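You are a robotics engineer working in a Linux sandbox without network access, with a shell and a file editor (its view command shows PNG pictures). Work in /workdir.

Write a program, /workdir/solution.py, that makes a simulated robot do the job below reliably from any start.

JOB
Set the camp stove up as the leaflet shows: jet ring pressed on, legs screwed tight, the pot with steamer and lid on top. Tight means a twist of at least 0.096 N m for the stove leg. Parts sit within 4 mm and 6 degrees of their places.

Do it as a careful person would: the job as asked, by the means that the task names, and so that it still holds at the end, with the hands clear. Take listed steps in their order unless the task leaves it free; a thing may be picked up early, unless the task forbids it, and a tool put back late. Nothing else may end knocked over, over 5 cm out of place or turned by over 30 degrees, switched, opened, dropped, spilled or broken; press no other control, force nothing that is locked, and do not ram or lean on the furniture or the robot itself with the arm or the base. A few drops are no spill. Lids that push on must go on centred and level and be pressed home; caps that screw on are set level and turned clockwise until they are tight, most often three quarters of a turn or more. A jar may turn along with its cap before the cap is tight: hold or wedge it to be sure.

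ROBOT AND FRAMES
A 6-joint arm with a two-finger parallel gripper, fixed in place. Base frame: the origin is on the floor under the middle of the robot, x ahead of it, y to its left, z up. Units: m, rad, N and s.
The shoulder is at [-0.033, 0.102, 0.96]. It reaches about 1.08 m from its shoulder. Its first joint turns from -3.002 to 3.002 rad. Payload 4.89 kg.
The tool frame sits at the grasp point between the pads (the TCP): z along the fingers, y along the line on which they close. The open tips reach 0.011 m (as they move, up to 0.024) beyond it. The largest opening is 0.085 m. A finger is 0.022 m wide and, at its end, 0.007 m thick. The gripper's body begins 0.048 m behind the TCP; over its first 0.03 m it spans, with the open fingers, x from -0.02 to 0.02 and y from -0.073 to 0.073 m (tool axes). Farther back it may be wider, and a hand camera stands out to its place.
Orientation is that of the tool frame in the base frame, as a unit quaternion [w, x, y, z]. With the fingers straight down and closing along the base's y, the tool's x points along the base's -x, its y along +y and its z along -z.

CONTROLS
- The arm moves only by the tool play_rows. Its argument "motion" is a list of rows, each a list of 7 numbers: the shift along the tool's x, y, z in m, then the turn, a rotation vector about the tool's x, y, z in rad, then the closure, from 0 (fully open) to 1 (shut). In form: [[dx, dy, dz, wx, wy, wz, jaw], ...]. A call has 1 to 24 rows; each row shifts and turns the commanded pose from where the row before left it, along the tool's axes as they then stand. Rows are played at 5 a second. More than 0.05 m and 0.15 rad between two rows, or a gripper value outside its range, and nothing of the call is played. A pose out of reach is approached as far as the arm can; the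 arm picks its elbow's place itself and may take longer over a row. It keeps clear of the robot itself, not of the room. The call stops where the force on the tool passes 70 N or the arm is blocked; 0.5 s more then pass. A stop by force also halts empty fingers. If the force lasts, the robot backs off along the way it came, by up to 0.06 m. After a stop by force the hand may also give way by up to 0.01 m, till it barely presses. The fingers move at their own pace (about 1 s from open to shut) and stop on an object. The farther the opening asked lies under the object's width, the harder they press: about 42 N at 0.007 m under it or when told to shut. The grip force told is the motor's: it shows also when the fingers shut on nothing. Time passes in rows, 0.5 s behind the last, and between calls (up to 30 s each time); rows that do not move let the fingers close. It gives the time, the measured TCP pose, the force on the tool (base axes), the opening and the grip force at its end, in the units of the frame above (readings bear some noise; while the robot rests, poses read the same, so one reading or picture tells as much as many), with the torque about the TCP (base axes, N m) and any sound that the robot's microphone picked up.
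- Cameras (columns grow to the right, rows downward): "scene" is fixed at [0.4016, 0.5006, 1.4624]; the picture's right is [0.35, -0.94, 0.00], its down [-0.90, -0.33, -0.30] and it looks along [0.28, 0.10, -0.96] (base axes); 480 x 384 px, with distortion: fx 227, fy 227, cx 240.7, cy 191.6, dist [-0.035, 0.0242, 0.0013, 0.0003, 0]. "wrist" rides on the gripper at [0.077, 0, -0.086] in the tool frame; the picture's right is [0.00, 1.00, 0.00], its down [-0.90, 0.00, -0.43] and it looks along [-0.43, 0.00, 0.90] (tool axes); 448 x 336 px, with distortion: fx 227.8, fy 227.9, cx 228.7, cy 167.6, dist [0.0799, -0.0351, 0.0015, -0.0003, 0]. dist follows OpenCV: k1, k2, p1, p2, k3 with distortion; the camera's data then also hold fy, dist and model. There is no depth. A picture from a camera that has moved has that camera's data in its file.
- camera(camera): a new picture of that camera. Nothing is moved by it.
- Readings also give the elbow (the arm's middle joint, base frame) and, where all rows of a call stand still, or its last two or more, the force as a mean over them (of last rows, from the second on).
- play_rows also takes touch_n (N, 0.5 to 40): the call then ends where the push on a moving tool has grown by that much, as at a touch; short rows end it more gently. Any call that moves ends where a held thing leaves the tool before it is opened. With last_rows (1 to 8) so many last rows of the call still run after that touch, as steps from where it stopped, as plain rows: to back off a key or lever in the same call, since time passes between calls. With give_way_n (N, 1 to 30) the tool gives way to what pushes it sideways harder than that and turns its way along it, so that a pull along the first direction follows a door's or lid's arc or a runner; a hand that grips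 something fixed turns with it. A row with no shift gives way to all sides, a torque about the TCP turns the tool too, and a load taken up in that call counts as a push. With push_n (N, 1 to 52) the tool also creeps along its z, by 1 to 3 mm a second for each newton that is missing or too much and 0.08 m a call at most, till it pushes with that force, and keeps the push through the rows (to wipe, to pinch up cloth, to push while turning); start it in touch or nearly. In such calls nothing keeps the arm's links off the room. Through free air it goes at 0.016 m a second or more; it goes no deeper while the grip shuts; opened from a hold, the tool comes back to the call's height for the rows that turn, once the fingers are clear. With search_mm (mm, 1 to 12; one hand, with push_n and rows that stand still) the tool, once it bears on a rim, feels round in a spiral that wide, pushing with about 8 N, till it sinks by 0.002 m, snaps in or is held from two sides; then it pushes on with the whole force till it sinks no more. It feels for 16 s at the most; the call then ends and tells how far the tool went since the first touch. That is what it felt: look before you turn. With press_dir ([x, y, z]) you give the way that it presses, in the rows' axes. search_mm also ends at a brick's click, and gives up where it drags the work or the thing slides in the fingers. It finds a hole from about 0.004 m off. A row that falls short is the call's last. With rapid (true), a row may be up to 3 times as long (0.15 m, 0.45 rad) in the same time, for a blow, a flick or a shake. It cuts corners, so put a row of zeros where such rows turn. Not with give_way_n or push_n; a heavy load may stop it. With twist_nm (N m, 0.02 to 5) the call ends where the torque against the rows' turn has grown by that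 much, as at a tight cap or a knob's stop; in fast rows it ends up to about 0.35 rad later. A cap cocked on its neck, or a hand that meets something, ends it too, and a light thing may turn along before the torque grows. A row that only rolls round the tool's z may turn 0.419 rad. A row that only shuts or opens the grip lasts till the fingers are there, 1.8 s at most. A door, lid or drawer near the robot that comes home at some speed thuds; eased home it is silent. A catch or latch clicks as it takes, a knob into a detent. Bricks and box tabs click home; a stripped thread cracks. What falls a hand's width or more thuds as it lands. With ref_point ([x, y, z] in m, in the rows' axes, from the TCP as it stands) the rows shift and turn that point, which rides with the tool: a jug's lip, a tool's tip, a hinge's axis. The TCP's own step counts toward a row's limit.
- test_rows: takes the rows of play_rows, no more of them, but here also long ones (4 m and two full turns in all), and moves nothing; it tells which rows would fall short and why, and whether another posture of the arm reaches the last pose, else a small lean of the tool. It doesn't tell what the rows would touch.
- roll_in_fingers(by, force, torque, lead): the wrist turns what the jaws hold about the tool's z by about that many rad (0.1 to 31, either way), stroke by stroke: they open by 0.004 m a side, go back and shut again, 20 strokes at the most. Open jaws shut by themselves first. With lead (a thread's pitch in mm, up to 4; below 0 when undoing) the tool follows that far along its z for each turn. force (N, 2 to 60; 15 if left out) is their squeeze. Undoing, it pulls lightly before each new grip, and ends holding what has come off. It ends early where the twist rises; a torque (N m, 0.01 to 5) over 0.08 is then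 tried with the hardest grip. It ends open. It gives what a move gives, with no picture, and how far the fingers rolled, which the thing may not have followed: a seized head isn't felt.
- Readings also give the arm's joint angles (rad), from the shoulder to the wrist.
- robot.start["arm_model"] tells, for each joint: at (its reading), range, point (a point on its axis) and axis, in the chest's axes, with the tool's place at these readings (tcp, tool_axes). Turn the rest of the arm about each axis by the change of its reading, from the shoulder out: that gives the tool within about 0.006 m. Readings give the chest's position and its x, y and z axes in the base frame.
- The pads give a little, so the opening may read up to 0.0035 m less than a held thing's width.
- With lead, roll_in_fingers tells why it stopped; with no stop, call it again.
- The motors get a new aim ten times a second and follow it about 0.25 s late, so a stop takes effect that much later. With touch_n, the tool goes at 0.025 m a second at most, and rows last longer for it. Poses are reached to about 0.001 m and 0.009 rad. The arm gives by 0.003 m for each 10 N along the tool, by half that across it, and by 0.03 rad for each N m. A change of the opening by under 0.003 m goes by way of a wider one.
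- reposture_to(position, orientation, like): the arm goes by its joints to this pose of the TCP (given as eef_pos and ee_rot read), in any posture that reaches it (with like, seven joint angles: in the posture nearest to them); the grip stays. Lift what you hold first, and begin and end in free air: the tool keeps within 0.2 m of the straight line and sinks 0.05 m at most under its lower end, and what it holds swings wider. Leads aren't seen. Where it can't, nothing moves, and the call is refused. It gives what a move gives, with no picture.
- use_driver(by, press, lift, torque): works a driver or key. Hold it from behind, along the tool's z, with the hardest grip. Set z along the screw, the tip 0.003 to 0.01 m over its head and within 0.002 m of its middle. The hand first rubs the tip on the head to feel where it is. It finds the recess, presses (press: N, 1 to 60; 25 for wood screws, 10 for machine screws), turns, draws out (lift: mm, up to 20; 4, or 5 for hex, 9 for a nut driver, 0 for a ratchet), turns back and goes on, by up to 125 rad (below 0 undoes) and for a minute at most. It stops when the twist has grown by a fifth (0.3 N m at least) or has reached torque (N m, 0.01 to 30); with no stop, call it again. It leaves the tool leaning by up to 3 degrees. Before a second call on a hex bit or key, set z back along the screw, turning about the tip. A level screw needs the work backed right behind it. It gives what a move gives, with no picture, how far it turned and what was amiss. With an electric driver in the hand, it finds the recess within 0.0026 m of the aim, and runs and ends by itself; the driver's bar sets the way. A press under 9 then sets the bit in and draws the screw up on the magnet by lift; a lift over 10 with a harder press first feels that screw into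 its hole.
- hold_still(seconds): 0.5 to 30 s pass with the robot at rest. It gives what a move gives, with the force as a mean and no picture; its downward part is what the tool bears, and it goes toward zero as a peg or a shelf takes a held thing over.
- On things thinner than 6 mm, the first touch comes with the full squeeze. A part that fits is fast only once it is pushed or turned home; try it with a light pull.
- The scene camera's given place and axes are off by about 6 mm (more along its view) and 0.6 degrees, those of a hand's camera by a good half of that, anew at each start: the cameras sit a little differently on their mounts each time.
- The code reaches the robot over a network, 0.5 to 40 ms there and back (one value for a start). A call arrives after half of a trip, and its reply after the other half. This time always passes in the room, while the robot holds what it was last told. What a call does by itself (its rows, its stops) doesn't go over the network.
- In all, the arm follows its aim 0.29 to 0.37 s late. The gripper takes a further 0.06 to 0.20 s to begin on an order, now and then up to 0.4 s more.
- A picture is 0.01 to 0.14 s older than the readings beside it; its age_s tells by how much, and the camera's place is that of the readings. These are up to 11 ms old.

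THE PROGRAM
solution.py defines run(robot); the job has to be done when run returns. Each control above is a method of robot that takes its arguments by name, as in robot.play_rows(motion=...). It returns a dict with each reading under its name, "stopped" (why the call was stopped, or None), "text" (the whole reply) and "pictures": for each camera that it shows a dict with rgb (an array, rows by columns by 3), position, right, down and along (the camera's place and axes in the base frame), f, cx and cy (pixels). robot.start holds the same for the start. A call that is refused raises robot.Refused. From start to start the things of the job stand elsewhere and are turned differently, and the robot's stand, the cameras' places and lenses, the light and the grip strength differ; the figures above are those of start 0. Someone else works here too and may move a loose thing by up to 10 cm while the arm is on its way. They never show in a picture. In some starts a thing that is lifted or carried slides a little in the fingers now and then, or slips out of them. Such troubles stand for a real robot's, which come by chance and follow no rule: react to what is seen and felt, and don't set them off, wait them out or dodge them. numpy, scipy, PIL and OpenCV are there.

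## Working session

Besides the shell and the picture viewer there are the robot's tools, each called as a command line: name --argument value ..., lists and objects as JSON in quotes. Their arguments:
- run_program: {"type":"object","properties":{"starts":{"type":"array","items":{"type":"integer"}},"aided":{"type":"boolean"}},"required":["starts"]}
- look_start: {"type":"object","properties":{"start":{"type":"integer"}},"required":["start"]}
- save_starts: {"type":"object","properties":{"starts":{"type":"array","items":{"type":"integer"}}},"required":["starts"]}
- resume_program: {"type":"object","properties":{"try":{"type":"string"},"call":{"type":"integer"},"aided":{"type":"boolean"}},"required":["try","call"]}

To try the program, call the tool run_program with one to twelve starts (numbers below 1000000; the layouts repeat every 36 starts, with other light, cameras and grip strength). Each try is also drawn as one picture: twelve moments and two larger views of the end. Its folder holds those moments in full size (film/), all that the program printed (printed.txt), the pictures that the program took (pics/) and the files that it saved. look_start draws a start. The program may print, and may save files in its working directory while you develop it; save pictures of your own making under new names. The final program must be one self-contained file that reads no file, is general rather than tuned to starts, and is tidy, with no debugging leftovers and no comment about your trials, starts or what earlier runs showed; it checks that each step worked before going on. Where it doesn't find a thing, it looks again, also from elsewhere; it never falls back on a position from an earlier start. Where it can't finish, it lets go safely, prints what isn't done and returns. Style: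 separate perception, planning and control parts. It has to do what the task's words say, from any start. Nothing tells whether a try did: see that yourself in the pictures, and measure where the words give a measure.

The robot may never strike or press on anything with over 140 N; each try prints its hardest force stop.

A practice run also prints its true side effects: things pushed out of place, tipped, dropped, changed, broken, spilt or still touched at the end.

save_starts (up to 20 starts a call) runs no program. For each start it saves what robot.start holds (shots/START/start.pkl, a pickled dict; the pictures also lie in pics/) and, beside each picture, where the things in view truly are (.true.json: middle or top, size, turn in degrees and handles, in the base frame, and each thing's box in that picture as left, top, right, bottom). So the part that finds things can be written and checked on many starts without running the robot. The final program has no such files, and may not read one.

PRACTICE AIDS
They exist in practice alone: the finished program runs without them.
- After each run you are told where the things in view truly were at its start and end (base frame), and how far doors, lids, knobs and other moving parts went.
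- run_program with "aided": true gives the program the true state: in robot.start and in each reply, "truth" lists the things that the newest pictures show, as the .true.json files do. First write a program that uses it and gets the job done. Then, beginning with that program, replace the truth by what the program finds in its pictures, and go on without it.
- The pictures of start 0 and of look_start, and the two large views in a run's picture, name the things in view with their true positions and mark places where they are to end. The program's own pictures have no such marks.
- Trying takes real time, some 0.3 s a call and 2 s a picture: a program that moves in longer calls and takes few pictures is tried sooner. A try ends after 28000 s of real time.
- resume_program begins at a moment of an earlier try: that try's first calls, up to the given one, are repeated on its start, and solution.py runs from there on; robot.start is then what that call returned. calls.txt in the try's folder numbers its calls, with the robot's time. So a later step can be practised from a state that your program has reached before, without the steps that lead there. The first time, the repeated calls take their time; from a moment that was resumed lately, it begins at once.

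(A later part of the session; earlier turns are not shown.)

```bash
cd /workdir; ls; wc -l src/* dev/*; cat src/a_common.py; cat dev/build.sh
```

```text
dev
pics
runs
shots
solution.py
src
start0
v
  161 src/a_common.py
  302 src/c_planning.py
  125 src/d_control.py
  262 src/e_job.py
   37 dev/aid_eyes.py
   13 dev/build.sh
   25 dev/cam.py
    2 dev/corr9.npy
   23 dev/events.py
   32 dev/fake.py
   19 dev/lay.py
   40 dev/lib0.py
   52 dev/lib1.py
   50 dev/meas.py
   16 dev/mont.py
   19 dev/orth.py
   40 dev/rec.py
   12 dev/show.py
   24 dev/t_survey.py
   29 dev/tab.py
 1283 total
"""Assemble the camp stove: burner, wick, jet ring, legs, shield, trivet, pot, steamer and lid.

The file has five parts: geometry and part data, perception, planning, control, and the job itself.
Lengths are in m, angles in rad, and places in the robot's base frame unless said otherwise.
"""
from dataclasses import dataclass, field, replace

import cv2
import numpy as np
from scipy.optimize import least_squares
from scipy.spatial.transform import Rotation

# ======================================================================================
# Geometry and part data
# ======================================================================================

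MM = 0.001
UP = np.array([0.0, 0.0, 1.0])
FINGERS_DOWN = np.diag([-1.0, 1.0, -1.0])
FULL_OPENING = 0.0853
THIRDS = np.arange(3) * 2 * np.pi / 3


def rotation(vector):
    return Rotation.from_rotvec(vector).as_matrix()


def heading(angle):
    """Level unit vector(s) at this angle from the base's x."""
    return np.stack([np.cos(angle), np.sin(angle), np.zeros_like(angle, dtype=float)], -1)


def wrap(angle, period=2 * np.pi):
    return (angle + period / 2) % period - period / 2


def level_distance(a, b):
    return float(np.hypot(a[0] - b[0], a[1] - b[1]))


def finger_reach(opening):
    """How far the finger tips stand beyond the TCP; they ride on a parallelogram."""
    return np.sqrt(0.05715 ** 2 - (opening / 2 - 0.0049) ** 2) - 0.03254


@dataclass(frozen=True)
class Pose:
    """A tool pose. The camera trails the heading `yaw`; `lean` swings the finger tips towards it.

    The yaw is not wrapped, so that it also tells how far the last joint is wound up.
    """
    p: np.ndarray
    yaw: float
    lean: float = 0.0

    @property
    def R(self):
        return rotation(self.yaw * UP) @ rotation([0, -self.lean, 0]) @ FINGERS_DOWN

    def shifted(self, by):
        return replace(self, p=self.p + by)

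    def at_height(self, z):
        return self.shifted((z - self.p[2]) * UP)

    def towards(self, other, share):
        return Pose(self.p + share * (other.p - self.p), self.yaw + share * (other.yaw - self.yaw),
                    self.lean + share * (other.lean - self.lean))


@dataclass(frozen=True)
class Kind:
    """What is known about a part. Heights count from its underside, `seat` from the table."""
    name: str
    radius: float
    height: float
    width: float = 0.0    # between the pads when gripped
    tips: float = 0.0     # height at which the finger tips grip it
    offset: float = 0.0   # from its axis to the middle between the pads, along the closing line
    seat: float = 0.0     # height of its underside in the finished stove
    entry: float = 0.0    # height over the seat at which it first meets what guides it
    slack: float = 0.0    # height over the seat at which it counts as put in


def _kind(name, **sizes):
    return Kind(name, **{key: value * MM for key, value in sizes.items()})


FOOT = _kind("stove foot", radius=68, height=18, width=5.5, tips=13.5, offset=65.2)
HOLDER = _kind("leg holder", radius=24, height=5)
BURNER = _kind("burner", radius=28, height=36, width=56, tips=12, seat=12, entry=7, slack=2.5)
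WICK = _kind("wick tube", radius=16.5, height=40, width=33, tips=28, seat=16, entry=32, slack=12)
RING = _kind("jet ring", radius=28.5, height=20, width=57, tips=4, seat=40, entry=10, slack=2.5)
LEG = _kind("leg", radius=8, height=88, width=16, tips=53, seat=16, entry=8, slack=3)
SHIELD = _kind("wind shield", radius=60, height=58, width=3, tips=34, offset=58.5, seat=12, entry=88, slack=2.5)
TRIVET = _kind("trivet", radius=55, height=10, width=75.3, tips=1.5, offset=17.3, seat=82, entry=18, slack=3)
POT = _kind("pot", radius=39.5, height=66, width=79, tips=42, seat=92, entry=8, slack=2)
STEAMER = _kind("steamer", radius=39.5, height=40, width=79, tips=28, seat=132, entry=26, slack=3)
LID = _kind("lid", radius=40.5, height=27, width=18, tips=11, seat=165, entry=7, slack=2.5)

STUD_CIRCLE = 46 * MM
PEG_SPACING = 48 * MM
LEG_THREAD = 4 * MM
LEG_SHOULDER = 70 * MM
NOMINAL_TABLE = 0.74
EASEL_HALF_WIDTH, EASEL_DEPTH, EASEL_HEIGHT, EASEL_SLOPE = 0.21, 0.193, 0.265, np.radians(35)


@dataclass(frozen=True)
class Thing:
    """A part somewhere: `p` is the middle of its underside, and R's z is its axis.

    R's x points to a stud of the foot, to an eye of the trivet, and along the holder.
    """
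    kind: Kind
    p: np.ndarray
    R: np.ndarray = field(default_factory=lambda: np.eye(3))

    @property
    def yaw(self):
        return float(np.arctan2(self.R[1, 0], self.R[0, 0]))

    @property
    def tilt(self):
        return float(np.arccos(np.clip(self.R[2, 2], -1, 1)))

    def carried_by(self, p, R):
        """The same thing, given in a frame that stands at p and is turned by R."""
        return Thing(self.kind, p + R @ self.p, R @ self.R)

    def seen_from(self, p, R):
        return Thing(self.kind, R.T @ (self.p - p), R.T @ self.R)


@dataclass
class Scene:
    """Where everything is believed to be."""
    table: float = NOMINAL_TABLE
    loose: dict = field(default_factory=dict)    # kind -> Thing standing on the table, foot and holder included
    fitted: list = field(default_factory=list)   # parts on the stove, in the foot's frame
    pegs: list = field(default_factory=lambda: [-1, 0, 1])  # pegs of the holder that still bear a leg
    easel: tuple = None                          # middle of the leaflet's front edge, heading into its depth
    clutter: np.ndarray = field(default_factory=lambda: np.zeros((0, 2)))  # spots covered by other things

    def stove(self):
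        foot = self.loose[FOOT]
        return [foot] + [part.carried_by(foot.p, foot.R) for part in self.fitted]

    def leg_on_peg(self, peg):
        holder = self.loose[HOLDER]
        return Thing(LEG, np.array([peg * PEG_SPACING, 0, HOLDER.height])).carried_by(holder.p, holder.R)

    def things(self):
        found = [thing for kind, thing in self.loose.items() if kind is not FOOT]
        legs = [self.leg_on_peg(peg) for peg in self.pegs] if HOLDER in self.loose else []
        return found + legs + (self.stove() if FOOT in self.loose else [])


class Setback(Exception):
    """A step did not work, but may be tried again."""

#!/bin/bash
# build.sh truth|rec|final
cd /workdir
case $1 in
 truth) cat src/a_common.py dev/aid_eyes.py <(echo "Eyes=TruthEyes") src/c_planning.py src/d_control.py src/e_job.py dev/rec.py > solution.py;;
 rec) for f in src/[a-e]_*.py; do cat $f; echo; done | cat - dev/rec.py > solution.py;;
 final) python3 - <<'P'
import glob
open('solution.py','w').write('\n\n\n'.join(open(f).read().strip('\n') for f in sorted(glob.glob('src/[a-e]_*.py')))+'\n')
P
;;
esac
python3 -c "import ast;ast.parse(open('solution.py').read())"
```

```bash
cd /workdir; cat src/c_planning.py
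```

```text
# ======================================================================================
# Planning
# ======================================================================================

HOVER = 45 * MM          # how far over its place a held part waits while the place is looked at
LOOK_GAP = 35 * MM       # from the top of a part to the finger tips while it is looked at
CLUTTER_HEIGHT = 45 * MM
FINGER_HALF_WIDTH = 11 * MM
CAMERA_PLACE = np.array([0.077, 0.0, -0.086])


class Kinematics:
    """The arm's link lengths, taken from the robot's own model, and what it can reach."""

    def __init__(self, start):
        model = start["arm_model"]
        points, axes, tcp = (np.array(model[key], float) for key in ("point", "axis", "tcp"))
        across = axes[1]

        def in_plane(vector):
            return float(np.linalg.norm(vector - (vector @ across) * across))

        self.shoulder = np.array(start["chest position"]) + points[0]
        self.full_stretch = in_plane(points[3] - points[1]) + in_plane(points[4] - points[3])
        self.link = abs((points[6] - points[5]) @ axes[5])
        self.hand = abs((tcp - points[5]) @ axes[6])
        self.side = (points[5] - points[0]) @ across
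        self.roll_limit = model["range"][6][1] - 0.25

    def azimuth(self, p):
        return float(np.arctan2(p[1] - self.shoulder[1], p[0] - self.shoulder[0]))

    def polar(self, azimuth, distance, z):
        return np.array([*(self.shoulder + distance * heading(azimuth))[:2], z])

    def posture(self, pose):
        """The first joint's angle, the outer wrist joint's place and the forearm's end."""
        along = pose.R[:, 2]
        wrist = pose.p - self.hand * along
        turn = self.azimuth(wrist) - np.arcsin(min(1.0, self.side / level_distance(wrist, self.shoulder)))
        across = heading(turn + np.pi / 2)
        outward = np.cross(along, across)
        return turn, wrist, wrist - self.link * outward / np.linalg.norm(outward) - self.side * across

    def spare_reach(self, pose):
        """How much farther the arm could stretch; below zero the pose is not to be used."""
        turn, _, forearm_end = self.posture(pose)
        if abs(turn - pose.yaw) > self.roll_limit:
            return -1.0
        return self.full_stretch - 7 * MM - float(np.linalg.norm(forearm_end - self.shoulder))

    def pulled_in(self, pose):
        """The pose itself, or the nearest one towards the robot that is in reach."""
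        for _ in range(4):
            lack = -self.spare_reach(pose)
            if not 0 < lack < 1:
                break
            pose = pose.shifted(-(1.1 * lack + MM) * heading(self.azimuth(pose.p)))
        return pose


def hand_balls(opening):
    """Balls (x, y, z, radius in the tool frame) that stand for fingers, gripper and camera."""
    pad, tip = opening / 2 / MM, finger_reach(opening) / MM
    finger = [(-7.5, pad + 3.5, tip - 3.5, 3.5), (0, pad + 3.5, tip - 3.5, 3.5), (7.5, pad + 3.5, tip - 3.5, 3.5),
              (-5, pad + 6, tip - 17, 6), (5, pad + 6, tip - 17, 6), (0, pad + 12, tip - 36, 12),
              (0, pad + 12, tip - 58, 18), (0, 50, -69, 21), (0, 18, -69, 21)]
    body = [(0, 0, -110, 48), (0, 0, -165, 52), (50, 0, -110, 25), (80, 0, -95, 28)]
    return np.array(finger + [(x, -y, z, r) for x, y, z, r in finger] + body) * MM


def load_balls(load):
    """Balls along the lower edge of a part that is given in the tool frame."""
    size = min(load.kind.radius, 5 * MM)
    rim = (load.kind.radius - size) * heading(np.arange(16) * np.pi / 8)
    points = np.vstack([rim + size * UP, rim + (load.kind.height / 2) * UP])
    return np.c_[load.p + points @ load.R.T, np.full(len(points), size)]


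def columns(thing):
    """Upright cylinders (x, y, radius, top) that enclose a thing."""
    kind, (x, y, z) = thing.kind, thing.p
    if kind is LEG:
        return [(x, y, kind.radius, z + LEG_SHOULDER), (x, y, 4 * MM, z + kind.height)]
    if kind is HOLDER:
        return [(*(thing.p + peg * PEG_SPACING * thing.R[:, 0])[:2], 30 * MM, z + 16 * MM) for peg in (-1, 0, 1)]
    if kind is FOOT:
        studs = thing.p + STUD_CIRCLE * heading(thing.yaw + THIRDS)
        return [(x, y, kind.radius, z + 12 * MM)] + [(sx, sy, 3 * MM, z + 23 * MM) for sx, sy, _ in studs]
    return [(x, y, kind.radius, z + kind.height)]


class Obstacles:
    """Distances from the hand, the wrist and a carried part to everything else."""

    def __init__(self, scene, kinematics, without=None):
        self.kinematics, self.easel, self.table = kinematics, scene.easel, scene.table
        things = [thing for thing in scene.things()
                  if without is None or thing.kind is not without.kind or level_distance(thing.p, without.p) > 0.02]
        self.columns = np.array([column for thing in things for column in columns(thing)]
                                + [(x, y, 6 * MM, scene.table + CLUTTER_HEIGHT) for x, y in scene.clutter]
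                                ).reshape(-1, 4)

    def _to_columns(self, points):
        if not len(self.columns):
            return np.full(len(points), np.inf)
        aside = np.linalg.norm(points[:, None, :2] - self.columns[:, :2], axis=2) - self.columns[:, 2]
        above = points[:, None, 2] - self.columns[:, 3]
        outside = np.hypot(np.maximum(aside, 0), np.maximum(above, 0))
        return (outside + np.minimum(np.maximum(aside, above), 0)).min(1)

    def _to_easel(self, points):
        if self.easel is None:
            return np.full(len(points), np.inf)
        front, facing = self.easel
        depth, aside = (points - front) @ heading(facing), (points - front) @ heading(facing + np.pi / 2)
        up = points[:, 2] - self.table
        return np.max([abs(aside) - EASEL_HALF_WIDTH, depth - EASEL_DEPTH, up - EASEL_HEIGHT,
                       up * np.sin(EASEL_SLOPE) - depth * np.cos(EASEL_SLOPE)], axis=0) - 6 * MM

    def to_points(self, points):
        return np.minimum(self._to_columns(points), self._to_easel(points))

    def clearance(self, pose, opening, load=None):
        balls = hand_balls(opening) if load is None else np.vstack([hand_balls(opening), load_balls(load)])
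        _, wrist, forearm_end = self.kinematics.posture(pose)
        joints = [wrist, (wrist + forearm_end) / 2, forearm_end]
        points = np.vstack([pose.p + balls[:, :3] @ pose.R.T, joints])
        return float((self.to_points(points) - np.r_[balls[:, 3], [0.06] * 3]).min())


def grasp_pose(thing, yaw, lean):
    """The tool pose that grips an upright thing with the given yaw and lean."""
    kind, pose = thing.kind, Pose(np.zeros(3), yaw, lean)
    side = pose.R[:, 1]
    if kind is TRIVET and np.cos(3 * (yaw + np.pi / 2 - thing.yaw)) < 0:
        side = -side
    tips = thing.p + kind.offset * side + (kind.tips + FINGER_HALF_WIDTH * abs(np.sin(lean))) * UP
    return pose.shifted(tips - finger_reach(kind.width) * pose.R[:, 2])


def look_height(kind):
    """How far over its grasp the tool waits while a part is looked at."""
    return kind.height - kind.tips + LOOK_GAP


def approach_opening(kind):
    return min(FULL_OPENING, kind.width + (8 if kind is FOOT else 20) * MM)


def release_opening(kind):
    return min(FULL_OPENING, kind.width + 10 * MM)


def placing_pose(load, place, yaw):
    """The tool pose that stands a held part (given in the tool frame) upright at a place."""
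    lean = float(np.arctan2(-load.R[0, 2], -load.R[2, 2]))
    pose = Pose(np.zeros(3), yaw, lean)
    return pose.shifted(place - pose.R @ load.p)


def aligned_yaw(load, foot, yaw):
    """The tool yaw nearest to the given one that suits the stove's legs.

    The trivet's eyes must be over them, and the fingers on the shield midway between two.
    """
    pose = placing_pose(load, np.zeros(3), yaw)
    if load.kind is TRIVET:
        return yaw + wrap(foot.yaw - load.carried_by(pose.p, pose.R).yaw, THIRDS[1])
    if load.kind is SHIELD:
        return yaw + wrap(foot.yaw + np.pi / 3 - np.arctan2(pose.p[1], pose.p[0]), THIRDS[1])
    return yaw


class Planner:
    """Chooses grasps, placements, views and the ways between them."""

    YAWS = np.radians(np.arange(-165, 166, 15))
    LEANS = np.radians([0, 5, 10, 15, 20, 25, 30])
    ROOMY = 12 * MM
    TRANSIT_MARGIN = 16 * MM

    def __init__(self, kinematics, scene):
        self.kinematics, self.scene = kinematics, scene

    def _obstacles(self, without=None):
        return Obstacles(self.scene, self.kinematics, without)

    def _best(self, poses, obstacles, opening, rise, avoid=()):
        """The pose with the most room, least lean and plainest yaw that can be entered from above."""
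        best, lowest = None, np.inf
        for pose in poses:
            column = [pose.shifted(share * rise * UP) for share in (0, 0.5, 1)]
            if min(self.kinematics.spare_reach(step) for step in column) < 0:
                continue
            room = min(obstacles.clearance(step, opening) for step in column)
            cost = (400 * max(0.0, self.ROOMY - room) + 6 * abs(pose.lean)
                    + 0.6 * abs(pose.yaw - self.kinematics.azimuth(pose.p))
                    + 3 * sum(abs(wrap(pose.yaw - yaw, np.pi)) < 0.5 for yaw in avoid))
            if room > -2 * MM and cost < lowest:
                best, lowest = pose, cost
        return best

    def grasp(self, thing, avoid=()):
        azimuth = self.kinematics.azimuth(thing.p)
        yaws = azimuth + self.YAWS
        if thing.kind is TRIVET:
            yaws = azimuth + wrap(thing.yaw + np.pi / 2 - azimuth + np.arange(6) * np.pi / 3)
        poses = [grasp_pose(thing, yaw, lean * np.sign(np.cos(yaw - azimuth))) for yaw in yaws for lean in self.LEANS]
        best = self._best(poses, self._obstacles(thing), approach_opening(thing.kind), look_height(thing.kind), avoid)
        if best is None:
            raise Setback(f"there is no way to grip the {thing.kind.name}")
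        return best

    def placement(self, load, place):
        foot = self.scene.loose[FOOT]
        poses = [placing_pose(load, place, aligned_yaw(load, foot, yaw))
                 for yaw in self.kinematics.azimuth(place) + self.YAWS]
        if load.kind is WICK:
            poses = [pose.shifted(WICK.slack * UP) for pose in poses]
        best = self._best(poses, self._obstacles(), release_opening(load.kind), load.kind.entry + 20 * MM)
        if best is None:
            raise Setback(f"there is no way to put the {load.kind.name} on")
        return best.yaw

    def view(self, point, yaw, lean, distance):
        """A free pose from which the point shows above the fingers, at least this far off."""
        obstacles, level = self._obstacles(), Pose(np.zeros(3), yaw, lean)
        sight = level.R @ np.array([-0.28, 0.0, 0.96])
        for extra in np.arange(0, 0.3, 0.02):
            pose = self.kinematics.pulled_in(level.shifted(point - (distance + extra) * sight - level.R @ CAMERA_PLACE))
            if obstacles.clearance(pose, FULL_OPENING) > self.TRANSIT_MARGIN:
                break
        return pose

    def survey_poses(self, start, shift=0.0):
        """Two arcs of views over the work area, in an order that begins near the tool."""
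        azimuths = np.radians([20, 45, 70]) + shift
        if self.kinematics.azimuth(start.p) > azimuths[1]:
            azimuths = azimuths[::-1]
        z = self.scene.table + 0.35
        near = [Pose(self.kinematics.polar(a, 0.63, z), a, -0.2) for a in azimuths]
        far = [Pose(self.kinematics.polar(a, 0.78, z), a, 0.05) for a in azimuths[::-1]]
        return near + far

    def _room_along(self, path, obstacles, opening, load):
        """The least clearance on a path; near its ends less is asked, as they may be close to things."""
        room = np.inf
        for a, b in zip(path, path[1:]):
            count = int(max(np.linalg.norm(b.p - a.p) / 0.015, abs(b.yaw - a.yaw) / 0.15)) + 1
            for pose in (a.towards(b, i / count) for i in range(1, count + 1)):
                from_ends = min(level_distance(pose.p, end.p) + 0.05 * abs(pose.yaw - end.yaw)
                                for end in (path[0], path[-1]))
                allowance = max(0.0, self.TRANSIT_MARGIN + 2 * MM - from_ends / 2)
                room = min(room, obstacles.clearance(pose, opening, load) + allowance)
        return room

    def route(self, start, goal, opening, load=None):
        """Waypoints from start to goal: up, across at the lowest free height, and down."""
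        obstacles, pull = self._obstacles(), self.kinematics.pulled_in
        best, most = None, -np.inf
        for z in np.arange(max(start.p[2], goal.p[2]), max(start.p[2], goal.p[2]) + 0.3, 0.015):
            first, last = pull(start.at_height(z)), pull(goal.at_height(z))
            middle = pull(first.towards(last, 0.5))
            inward = middle.shifted(-0.12 * heading(self.kinematics.azimuth(middle.p)))
            for via in (middle, inward):
                path = [start, first, via, last, goal]
                room = self._room_along(path, obstacles, opening, load)
                if room >= self.TRANSIT_MARGIN:
                    return path[1:]
                if room > most:
                    best, most = path[1:], room
        if most < 0:
            raise Setback("there is no free way for the hand")
        return best

    def foot_shift(self):
        """The grasp and the short pull that bring all studs within reach of an upright hand, or None."""
        foot = self.scene.loose[FOOT]
        screwing_height = LEG.seat + LEG.tips + finger_reach(LEG.width) + LEG.entry + 25 * MM

        def spare(shift):
            tops = foot.p + shift + STUD_CIRCLE * heading(foot.yaw + THIRDS) + screwing_height * UP
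            return min(self.kinematics.spare_reach(Pose(top, self.kinematics.azimuth(top))) for top in tops)

        if spare(0.0) > 4 * MM:
            return None
        obstacles = self._obstacles(foot)
        others = Obstacles(replace(self.scene, fitted=[]), self.kinematics, foot)
        rim = FOOT.radius * heading(np.arange(24) * np.pi / 12) + 10 * MM * UP
        best, most = None, -np.inf
        for turn in np.radians([0, -15, 15, -30, 30, -45, 45]):
            direction = self.kinematics.azimuth(foot.p) + np.pi + turn
            for length in np.arange(15, 46, 5) * MM:
                shift, grasp = length * heading(direction), grasp_pose(foot, direction - np.pi / 2, 0.0)
                room = min(others.to_points(foot.p + shift + rim).min(),
                           others.clearance(grasp.shifted(shift), approach_opening(FOOT)))
                worth = min(spare(shift), 10 * MM) + 2 * min(room, self.ROOMY) - 0.01 * length
                if room > 2 * MM and obstacles.clearance(grasp, approach_opening(FOOT)) > -5 * MM and worth > most:
                    best, most = (grasp, shift), worth
        return best
```

```bash
cd /workdir; cat src/d_control.py; cat src/e_job.py
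```

```text
# ======================================================================================
# Control
# ======================================================================================

class Arm:
    """Drives the tool to absolute poses, keeping track of the aim that the robot's rows build on."""

    ROW_SHIFT, ROW_TURN, ROW_ROLL, ROWS_PER_CALL = 0.048, 0.145, 0.41, 24

    def __init__(self, robot):
        self.robot = robot
        self.jaw = 0.0
        self.sounds = ""
        self._read(robot.start)
        self._adopt_measured_pose()

    def _read(self, reply):
        self.reply = reply
        w, x, y, z = reply["ee_rot"]
        self.R = Rotation.from_quat([x, y, z, w]).as_matrix()
        joints = reply["joint angles"]
        wound = joints[0] - joints[-1]
        yaw = wound + wrap(np.arctan2(-self.R[0, 1], self.R[1, 1]) - wound)
        lean = np.arctan2(self.R[:, 2] @ heading(yaw), -self.R[2, 2])
        self.pose = Pose(np.array(reply["eef_pos"], float), float(yaw), float(lean))
        self.opening = reply["width"]
        self.sounds += str(reply.get("heard") or "")

    def _adopt_measured_pose(self):
        self.aim, self.aim_R = self.pose, self.R

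    def _rows(self, goal, step):
        """The rows from the present aim to the goal, which becomes the aim."""
        start = self.aim
        shift = np.linalg.norm(goal.p - start.p)
        turn = np.hypot(goal.yaw - start.yaw, goal.lean - start.lean)
        askew = np.linalg.norm(Rotation.from_matrix(self.aim_R.T @ start.R).as_rotvec())
        only_rolls = max(shift, askew, abs(start.lean), abs(goal.lean)) < 1e-9
        count = int(np.ceil(max(shift / step, (turn + askew) / (self.ROW_ROLL if only_rolls else self.ROW_TURN))))
        rows, p, R = [], start.p, self.aim_R
        for i in range(1, count + 1):
            pose = start.towards(goal, i / count)
            row = [*(R.T @ (pose.p - p)), *Rotation.from_matrix(R.T @ pose.R).as_rotvec(), self.jaw]
            rows.append([round(float(value), 8) for value in row])
            p, R = pose.p, pose.R
        self.aim, self.aim_R = goal, goal.R
        return rows

    def _still(self, count=1):
        return [[0.0] * 6 + [self.jaw]] * count

    def _play(self, rows, **options):
        """Play rows; returns why the robot stopped short, or None."""
        for first in range(0, len(rows), self.ROWS_PER_CALL):
            self._read(self.robot.play_rows(motion=rows[first:first + self.ROWS_PER_CALL], **options))
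            if self.reply["stopped"]:
                self._adopt_measured_pose()
                return self.reply["stopped"]
        return None

    def move(self, *goals, step=ROW_SHIFT):
        """Go through the goals in free air, pausing at sharp corners so that they are not cut."""
        rows, last = [], np.zeros(3)
        for goal in goals:
            leg = goal.p - self.aim.p
            if leg @ last < 0.7 * np.linalg.norm(leg) * np.linalg.norm(last):
                rows += self._still()
            last = leg if np.linalg.norm(leg) > 1e-6 else last
            rows += self._rows(goal, step)
        for _ in range(3):
            stop = self._play(rows or self._still())
            if stop:
                raise Setback(f"a move was stopped ({stop})")
            if np.linalg.norm(self.pose.p - self.aim.p) < 5 * MM:
                return
            self._adopt_measured_pose()
            rows = self._rows(goals[-1], step)
        self._adopt_measured_pose()
        raise Setback("the arm did not get where it was sent")

    def settle(self, goal, tolerance=0.5 * MM):
        """Arrive exactly, from just above: long moves end a little off, short ones do not."""
        self.move(goal.shifted(3 * MM * UP))
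        for _ in range(3):
            self.move(goal)
            error = self.pose.p - goal.p
            self.aim = self.aim.shifted(0.6 * error)
            if np.linalg.norm(error[:2]) < tolerance:
                break

    def lower(self, depth, force, step=4 * MM):
        """Go straight down until something pushes back; returns whether it did."""
        start = self.aim
        stop = self._play(self._rows(start.shifted(-depth * UP), step), touch_n=force)
        if stop:
            self.aim, self.aim_R = start.at_height(self.pose.p[2]), start.R
        return bool(stop)

    def feel_in(self):
        """Push straight down lightly and feel round until the held part finds its opening."""
        down = [round(float(value), 4) for value in self.R.T @ -UP]
        self._play(self._still(3), push_n=8, press_dir=down, search_mm=3)
        self._adopt_measured_pose()

    def set_opening(self, opening, wait=True):
        """Zero shuts the fingers with their whole force. Without waiting, the next move does it."""
        self.jaw = float(np.clip(1 - opening / FULL_OPENING, 0, 1))
        if wait:
            self._play(self._still())

    def spin(self, angle, torque):
        """Screw in what stands between the fingers; returns whether the torque rose. They end open."""
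        self._read(self.robot.roll_in_fingers(by=angle, lead=1.0, torque=torque))
        self._adopt_measured_pose()
        self.set_opening(self.opening, wait=False)
        return bool(self.reply["stopped"])

    def twist(self, angle):
        """Turn clockwise by a small angle; returns the torque with which that is resisted."""
        self._play(self._rows(replace(self.aim, yaw=self.aim.yaw - angle), self.ROW_SHIFT))
        return self.reply["wrist_torque"][2]

    def picture(self):
        return self.robot.camera(camera="wrist")["pictures"]["wrist"]

# ======================================================================================
# The job
# ======================================================================================

class Assembly:
    """Puts the parts on one after the other, and checks each before it goes on."""

    TRIES = 4
    TIGHT = 0.11  # N m; a leg counts as tight from 0.096

    def __init__(self, robot):
        self.arm = Arm(robot)
        self.kinematics = Kinematics(robot.start)
        self.scene = Scene()
        self.planner = Planner(self.kinematics, self.scene)
        self.eyes = Eyes(self.scene)
        self.load = None  # the part in the fingers, in the tool frame
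        self.to_do = [BURNER, WICK, RING, LEG, LEG, LEG, SHIELD, TRIVET, POT, STEAMER, LID]

    # ---- looking

    def travel(self, goal):
        opening = self.arm.opening if self.load else FULL_OPENING
        self.arm.move(*self.planner.route(self.arm.aim, goal, opening, self.load))

    def look(self):
        return self.eyes.take(self.arm.picture(), self.arm.pose.p, self.arm.R, self.arm.opening)

    def look_at(self, point, turn=0.0, lean=0.0, distance=0.22):
        self.travel(self.planner.view(point, self.kinematics.azimuth(point) + turn, lean, distance))
        return self.look()

    def survey(self):
        wanted = {FOOT} | {HOLDER if kind is LEG else kind for kind in self.to_do}
        views = []
        for shift in (0.0, 0.2, -0.2):
            for pose in self.planner.survey_poses(self.arm.aim, shift):
                self.arm.move(self.kinematics.pulled_in(self.arm.aim.at_height(pose.p[2])), pose)
                views.append(self.look())
            missing = wanted - self.eyes.survey(views, wanted)
            if not missing:
                return views
        raise Setback("not found: " + ", ".join(sorted(kind.name for kind in missing)))

    def calibrate(self, views):
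        foot = self.scene.loose[FOOT].p + FOOT.height * UP
        close = [self.look_at(foot, turn, lean) for turn, lean in ((-1.4, 0.0), (0.0, 0.25), (1.4, 0.0), (0.0, -0.2))]
        self.eyes.calibrate(views, close)

    def find_again(self, kind):
        """Look for a thing that is not where it was, first nearby and then everywhere."""
        last = self.scene.loose[kind].p
        for turn in (0.0, 0.8):
            if self.eyes.search(kind, last, self.look_at(last, turn, distance=0.36)):
                return
        if self.load:
            raise Setback(f"the {kind.name} is not where it was")
        self.survey()

    # ---- picking

    def next_peg(self):
        return min(self.scene.pegs, key=lambda peg: level_distance(self.scene.leg_on_peg(peg).p,
                                                                    self.kinematics.shoulder))

    def source(self, kind):
        return self.scene.leg_on_peg(self.next_peg()) if kind is LEG else self.scene.loose[kind]

    def approach(self, kind, avoid):
        """Hover over the part, having seen it from there; returns the grasp."""
        stand = HOLDER if kind is LEG else kind
        for _ in range(6):
            before = self.source(kind)
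            grasp = self.planner.grasp(before, avoid)
            self.travel(grasp.shifted(look_height(kind) * UP))
            if not self.eyes.update(stand, self.look()):
                self.find_again(stand)
                continue
            now = self.source(kind)
            turn = wrap(now.yaw - before.yaw, THIRDS[1]) if kind is TRIVET else 0.0
            if level_distance(now.p, before.p) < 6 * MM and abs(turn) < 0.15:
                return grasp_pose(now, grasp.yaw + turn, grasp.lean)
        raise Setback(f"the {kind.name} was not seen well enough to grip it")

    def close_on(self, kind, grasp):
        """Come down round a part and grip it. If that fails the hand ends open above it."""
        arm, above = self.arm, kind.height - kind.tips + 5 * MM
        arm.set_opening(approach_opening(kind), wait=False)
        arm.move(grasp.at_height(arm.aim.p[2]))
        arm.settle(grasp.shifted(above * UP), tolerance=MM)
        if not arm.lower(above, force=5) or arm.pose.p[2] < grasp.p[2] + 1.5 * MM:
            arm.set_opening(0.0)
            if -4 * MM < arm.opening - kind.width < 3 * MM and arm.opening > MM:
                return True
            arm.set_opening(approach_opening(kind))
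        arm.move(grasp.shifted(look_height(kind) * UP))
        return False

    def pick(self, kind):
        avoid = []
        for _ in range(3):
            self.arm.set_opening(FULL_OPENING, wait=False)
            grasp = self.approach(kind, avoid)
            thing = self.source(kind)
            if self.close_on(kind, grasp):
                break
            avoid.append(grasp.yaw)
        else:
            raise Setback(f"the {kind.name} could not be gripped")
        load = thing.seen_from(self.arm.pose.p, self.arm.R)
        self.load = replace(load, p=np.array([load.p[0], thing.seen_from(grasp.p, grasp.R).p[1], load.p[2]]))
        if kind is LEG:
            self.scene.pegs.remove(self.next_peg())
        else:
            del self.scene.loose[kind]
        self.arm.move(self.arm.aim.shifted(max(20 * MM, look_height(kind) / 2) * UP), step=12 * MM)

    # ---- placing

    def next_seat(self, kind):
        """Where the part belongs, in the foot's frame. Legs go on from the farthest stud."""
        if kind is not LEG:
            return kind.seat * UP
        foot = self.scene.loose[FOOT]
        free = [seat for seat in STUD_CIRCLE * heading(THIRDS) + LEG.seat * UP
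                if all(level_distance(seat, part.p) > 0.02 for part in self.scene.fitted)]
        return max(free, key=lambda seat: level_distance(foot.p + foot.R @ seat, self.kinematics.shoulder))

    def place_of(self, seat):
        foot = self.scene.loose[FOOT]
        return foot.p + foot.R @ seat

    def held(self):
        return self.load.carried_by(self.arm.pose.p, self.arm.R)

    def measure_load(self, view):
        seen = self.eyes.in_hand(self.held(), view) if self.arm.opening > self.load.kind.width / 3 else None
        if seen is None:
            raise Setback(f"the {self.load.kind.name} is not in the fingers as it should be")
        self.load = seen.seen_from(self.arm.pose.p, self.arm.R)

    def line_up(self, seat):
        """Bring the held part to just over its guide, having measured both it and the stove."""
        kind = self.load.kind

        def goal(yaw, height):
            yaw = aligned_yaw(self.load, self.scene.loose[FOOT], yaw)
            return placing_pose(self.load, self.place_of(seat) + (kind.entry + height) * UP, yaw)

        for _ in range(5):
            yaw = self.planner.placement(self.load, self.place_of(seat))
            before = goal(yaw, HOVER)
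            self.travel(self.kinematics.pulled_in(before))
            view = self.look()
            self.measure_load(view)
            if not self.eyes.update(FOOT, view, self.held()):
                self.find_again(FOOT)
            elif np.linalg.norm(goal(yaw, HOVER).p - before.p) < 10 * MM:
                break
        else:
            raise Setback("the stove was not seen well enough")
        for _ in range(3):
            before = goal(yaw, 5 * MM)
            self.arm.settle(before)
            self.measure_load(self.look())
            if level_distance(goal(yaw, 5 * MM).p, before.p) < 0.7 * MM:
                break

    def over_seat(self, seat):
        return self.held().p[2] - self.place_of(seat)[2]

    def insert(self, seat):
        """Lower the held part until it sits; if it catches, feel for the way in or line up anew."""
        kind, arm = self.load.kind, self.arm
        for _ in range(3):
            self.line_up(seat)
            arm.sounds = ""
            arm.lower(self.over_seat(seat) + 4 * MM, force=3)
            if self.over_seat(seat) > kind.slack:
                arm.feel_in()
            if kind in (RING, LID):
                arm.lower(self.over_seat(seat) + 6 * MM, force=12 if kind is RING else 6, step=2 * MM)
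            if self.over_seat(seat) < kind.slack:
                return
            arm.move(arm.aim.shifted((kind.entry + 15 * MM - self.over_seat(seat)) * UP), step=15 * MM)
        raise Setback(f"the {kind.name} does not go in")

    def let_go(self):
        kind, self.load = self.load.kind, None
        self.arm.set_opening(release_opening(kind))

    def withdraw(self, kind):
        clear = self.arm.aim.shifted((kind.height - kind.tips + 12 * MM) * UP)
        self.arm.move(clear, self.kinematics.pulled_in(clear.shifted(25 * MM * UP)), step=25 * MM)
        self.arm.set_opening(FULL_OPENING)

    def screw_tight(self, seat):
        """Run the leg down its thread, then twist it with the full grip until the torque stays up."""
        arm, axis = self.arm, self.place_of(seat)
        height = axis[2] + LEG.tips + finger_reach(LEG.width)
        arm.move(Pose(np.array([*axis[:2], height]), arm.aim.yaw))
        for _ in range(5):
            if not arm.spin(31, 0.13):
                arm.spin(10, 0.13)
            middle = self.kinematics.posture(arm.aim)[0]
            upright = Pose(arm.aim.p, arm.aim.yaw)
            arm.move(upright, replace(upright, yaw=max(upright.yaw, middle - 1.0)))
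            arm.set_opening(0.0)
            if arm.opening < LEG.width / 2:
                raise Setback("the leg is not on its stud")
            torques = []
            for _ in range(12):
                torques.append(arm.twist(0.06))
                if len(torques) >= 6 and np.mean(torques[-5:]) >= self.TIGHT:
                    arm.set_opening(release_opening(LEG))
                    return
                if len(torques) >= 6 and np.mean(torques[-4:]) < 0.04:
                    break
            arm.set_opening(release_opening(LEG))
        raise Setback("the leg does not come tight")

    def bring_foot_within_reach(self):
        """Legs are screwed with the hand upright, so a far foot is pulled a little nearer."""
        plan = self.planner.foot_shift()
        if plan is None:
            return
        grasp, shift = plan
        self.travel(grasp.shifted(0.07 * UP))
        if self.close_on(FOOT, grasp):
            self.arm.move(self.arm.aim.shifted(shift), step=5 * MM)
            self.arm.set_opening(approach_opening(FOOT))
            self.arm.move(self.arm.aim.shifted(0.07 * UP))
            foot = self.scene.loose[FOOT]
            self.scene.loose[FOOT] = replace(foot, p=foot.p + shift)
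        self.arm.set_opening(FULL_OPENING, wait=False)
        if not self.eyes.update(FOOT, self.look_at(self.scene.loose[FOOT].p)):
            self.find_again(FOOT)

    def install(self, kind):
        self.pick(kind)
        seat = self.next_seat(kind)
        self.insert(seat)
        self.let_go()
        if kind is LEG:
            self.screw_tight(seat)
            seat = seat - LEG_THREAD * UP
        self.withdraw(kind)
        self.scene.fitted.append(Thing(kind, seat))
        self.eyes.update(FOOT, self.look())

    def run(self):
        self.calibrate(self.survey())
        while self.to_do:
            if self.to_do.count(LEG) == 3 and self.to_do[0] is LEG:
                self.bring_foot_within_reach()
            self.install(self.to_do[0])
            self.to_do.pop(0)
        self.look_at(self.scene.loose[FOOT].p + 0.1 * UP, distance=0.3)


def run(robot):
    Assembly(robot).run()
```

```bash
cd /workdir; cat dev/aid_eyes.py; cat dev/rec.py; cat dev/events.py; cat dev/show.py; cat dev/cam.py
```

```text
NAMES={'stove foot':FOOT,'leg holder':HOLDER,'brass burner':BURNER,'wick tube':WICK,'jet ring':RING,'stove leg':LEG,'wind shield':SHIELD,'trivet':TRIVET,'enamel pot':POT,'steamer basket':STEAMER,'pot lid':LID}
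def true_thing(t):
    k=NAMES[t['name']]; p=np.array([*t['centre'][:2],t['foot_top_z'][0]]); yaw=np.radians(t['yaw'])
    if k in(FOOT,TRIVET): yaw+=np.pi/2
    if k is TRIVET: p=p-.0115*heading(yaw)
    return Thing(k,p,rotation(yaw*UP))
class TruthEyes:
    def __init__(s,scene): s.scene=scene
    def take(s,pic,p,R,opening): return pic['truth']
    def _set(s,th):
        old=s.scene.loose.get(th.kind)
        if old is not None and th.kind in(FOOT,HOLDER):
            th=replace(th,R=rotation((old.yaw+wrap(th.yaw-old.yaw,np.pi if th.kind is HOLDER else THIRDS[1]))*UP))
        s.scene.loose[th.kind]=th
    def survey(s,views,wanted):
        found=set(); cl=[]
        for v in views:
            for t in v:
                if t['name']=='leaflet' and t['centre'][1]>.45:
                    f=np.radians(t['yaw']+90); s.scene.easel=(np.array([*t['centre'][:2],.74])-.0965*heading(f),f)
                elif NAMES.get(t['name']) in wanted: s._set(true_thing(t)); found.add(NAMES[t['name']])
                elif 'pack' in t['name']: cl+=[(np.array(t['centre'])+rotation(np.radians(t['yaw'])*UP)@[a,b,0])[:2] for a in(-.021,.021) for b in np.linspace(-.055,.055,8)]
        s.scene.clutter=np.array(cl).reshape(-1,2)
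        return found
    def calibrate(s,a,b): pass
    def search(s,kind,near,view,lim=.2):
        for t in view:
            if NAMES.get(t['name']) is kind and level_distance(true_thing(t).p,near)<lim: s._set(true_thing(t)); return True
        return kind in(FOOT,HOLDER) and not any(NAMES.get(t['name']) is kind for t in view)
    def update(s,kind,view,held=None): return s.search(kind,s.scene.loose[kind].p,view,.02)
    def in_hand(s,guess,view):
        for t in view:
            if NAMES.get(t['name']) is guess.kind:
                th=true_thing(t)
                if np.linalg.norm(th.p-guess.p)<.03:
                    return replace(guess,p=th.p) if np.linalg.norm(th.p-guess.p)>.0015 else guess
        return guess
import pickle as _pk, sys as _sys, traceback as _tb, time as _time
np.set_printoptions(suppress=True,precision=1,linewidth=200)
class _Rec:
    def __init__(s,r): s.r=r; s.start=r.start; s.Refused=r.Refused; s.shots=[]; s.log=open('log.txt','w'); s.last={k:v for k,v in r.start.items() if k!='pictures'}; s.n=0; s.job=None
    def where(s):
        f=_sys._getframe(2); names=[]
        while f:
            o=f.f_locals.get('self')
            if type(o).__name__=='Assembly': s.job=o; names.append(f.f_code.co_name)
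            f=f.f_back
        k=s.job.to_do[0].name if s.job and s.job.to_do else '-'
        return k,[n for n in names[::-1] if n not in('run','install','look','<listcomp>')]
    def __getattr__(s,name):
        def call(**k):
            kind,w=s.where(); o=getattr(s.r,name)(**k); s.n+=1
            if name=='camera':
                pic=o['pictures'][k['camera']]; j=s.job
                state=dict(load=j.load and (j.load.kind.name,j.load.p,j.load.R),loose={a.name:(b.p,b.R) for a,b in j.scene.loose.items()},fitted=[(t.kind.name,t.p) for t in j.scene.fitted],pegs=list(j.scene.pegs),table=j.scene.table) if j else None
                s.shots.append((kind+':'+'/'.join(w),dict(pic),{**s.last,'truth':o.get('truth'),'state':state,'call':s.n}))
                pic['truth']=o.get('truth')
                tr=[(t['name'][-6:],t['centre'],t['foot_top_z'][0],t['yaw'],t['tilt']) for t in o.get('truth') or [] if kind.split()[-1] in t['name'] or 'foot' in t['name']]
                print(s.n,'PIC',len(s.shots)-1,kind,'/'.join(w),tr,file=s.log)
            else:
                s.last={a:b for a,b in o.items() if a not in('pictures','truth')}
                ex={a:b for a,b in o.items() if a not in('stopped','text','clock','eef_pos','ee_rot','wrist_force','wrist_torque','width','gripper_force','joint angles','elbow',"joints allow a turn about the tool's z of",'chest position','chest axes','truth','pictures','mean force')}
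                opt={a:b for a,b in k.items() if a not in('motion','press_dir')}
                print(s.n,o['clock'],kind,'/'.join(w),len(k.get('motion',[])),opt or '',np.array(o['eef_pos'])*1000,'q6',o['joint angles'][-1],'F',o['wrist_force'],'T',o['wrist_torque'][2],'w',round(o['width']*1000,1),(o['stopped'] or '')[:60],{a:b for a,b in ex.items() if not a.startswith('stopped')} or '',file=s.log)
            s.log.flush(); return o
        return call
_run=run
def run(robot):
    global _LOG
    r=_Rec(robot); _LOG=r.log
    try: _run(r)
    except Exception as e:
        print('EXC',r.n,repr(e)[:200]); print(_tb.format_exc(),file=r.log)
        try:
            a=r.job.arm; a.picture(); a.move(r.job.kinematics.pulled_in(a.aim.at_height(1.03))); a.picture()
        except Exception: pass
    finally: r.log.close(); _pk.dump(r.shots,open('shots.pkl','wb'))
import pickle,sys,glob,re,numpy as np
sys.path.insert(0,'.')
from scipy.spatial.transform import Rotation as Rot
NM={'burner':'brass burner','wick tube':'wick tube','jet ring':'jet ring','leg':'stove leg','wind shield':'wind shield','trivet':'trivet','pot':'enamel pot','steamer':'steamer basket','lid':'pot lid'}
for d in sorted(glob.glob(sys.argv[1])):
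    sh=pickle.load(open(d+'/shots.pkl','rb')); out=[]; first={}
    for n,p,o in sh:
        for t in o['truth'] or []:
            if t['name']=='stove leg': continue
            c=np.array(t['centre'])
            if t['name'] in first and abs(t['foot_top_z'][0]-.74)<.002 and np.linalg.norm(c-first[t['name']])>.006: out.append(f"MOVED {t['name']} {np.linalg.norm(c-first[t['name']])*1000:.0f} @{n}")
            first[t['name']]=c
        ld=o['state'] and o['state']['load']
        if ld and o['truth']:
            q=o['ee_rot']; R=Rot.from_quat([*q[1:],q[0]]).as_matrix(); P=np.array(o['eef_pos'])+R@ld[1]
            c=[t for t in o['truth'] if t['name']==NM[ld[0]]]
            if c:
                t=min(c,key=lambda t:np.linalg.norm(np.array(t['centre'][:2])-P[:2])); e=np.array([*t['centre'][:2],t['foot_top_z'][0]])-P
                if ld[0]=='trivet': e[:2]-=.0115*np.array([np.cos(np.radians(t['yaw']+90)),np.sin(np.radians(t['yaw']+90))])
                if np.linalg.norm(e)>.002 or t['tilt']>1: out.append(f"held {ld[0]} {np.round(R.T@e*1000,1)} tilt {t['tilt']}")
    L=open(d+'/log.txt').read().splitlines()
    se=[re.match(r'\d+ [\d.]+ (\w+)',l).group(1) for l in L if 'search_mm' in l]
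    print(d[-9:],'search:',se,'|','; '.join(out))
import pickle,sys,numpy as np,cv2
from PIL import Image
sh=pickle.load(open(sys.argv[1]+'/shots.pkl','rb'))
out=sys.argv[2]; sc=float(sys.argv[3]); nc=int(sys.argv[4])
sel=sys.argv[5:] 
ims=[]
for i,(n,p,o) in enumerate(sh):
    if sel and str(i) not in sel and not any(n.startswith(s) for s in sel): continue
    im=cv2.resize(p['rgb'],None,fx=sc,fy=sc,interpolation=cv2.INTER_CUBIC)
    cv2.putText(im,f'{i} {n}',(5,20),0,0.6,(255,255,0),2); ims.append(im)
while len(ims)%nc: ims.append(ims[0]*0)
Image.fromarray(np.vstack([np.hstack(ims[r:r+nc]) for r in range(0,len(ims),nc)])).save(out)
import numpy as np, cv2, pickle
from scipy.spatial.transform import Rotation as Rot
class Cam:
    def __init__(s,pic,corr=None):
        s.rgb=pic['rgb']; s.c=np.array(pic['position'],float)
        M=np.array([pic['right'],pic['down'],pic['along']],float).T
        u,_,vt=np.linalg.svd(M); s.R=u@vt
        if corr is not None:
            s.c=s.c+s.R@corr[:3]; s.R=s.R@Rot.from_rotvec(corr[3:]).as_matrix()
        s.fx,s.fy,s.cx,s.cy=pic['f'],pic.get('fy',pic['f']),pic['cx'],pic['cy']; s.d=np.array(pic['dist'],float)
        s.K=np.array([[s.fx,0,s.cx],[0,s.fy,s.cy],[0,0,1]])
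    def proj(s,P):
        q=(np.asarray(P)-s.c)@s.R; x=q[...,0]/q[...,2]; y=q[...,1]/q[...,2]
        k1,k2,p1,p2,k3=s.d; r2=x*x+y*y; g=1+r2*(k1+r2*(k2+r2*k3))
        return np.stack([s.fx*(x*g+2*p1*x*y+p2*(r2+2*x*x))+s.cx, s.fy*(y*g+p1*(r2+2*y*y)+2*p2*x*y)+s.cy],-1)
    def ortho(s,c,z,half,res):
        n=int(round(2*half/res)); g=(np.arange(n)-n/2+.5)*res
        X,Y=np.meshgrid(g,-g); P=np.stack([c[0]+X,c[1]+Y,X*0+z],-1)
        uv=s.proj(P).astype(np.float32)
        return cv2.remap(s.rgb,uv[...,0],uv[...,1],cv2.INTER_CUBIC)
    def ray(s,uv):
        n=cv2.undistortPointsIter(np.array(uv,float).reshape(-1,1,2),s.K,s.d,None,None,(3,30,1e-9)).reshape(-1,2)
        return np.c_[n,np.ones(len(n))]@s.R.T
    def hit(s,uv,z):
        d=s.ray(uv); return s.c+d*((z-s.c[2])/d[:,2])[:,None]
```

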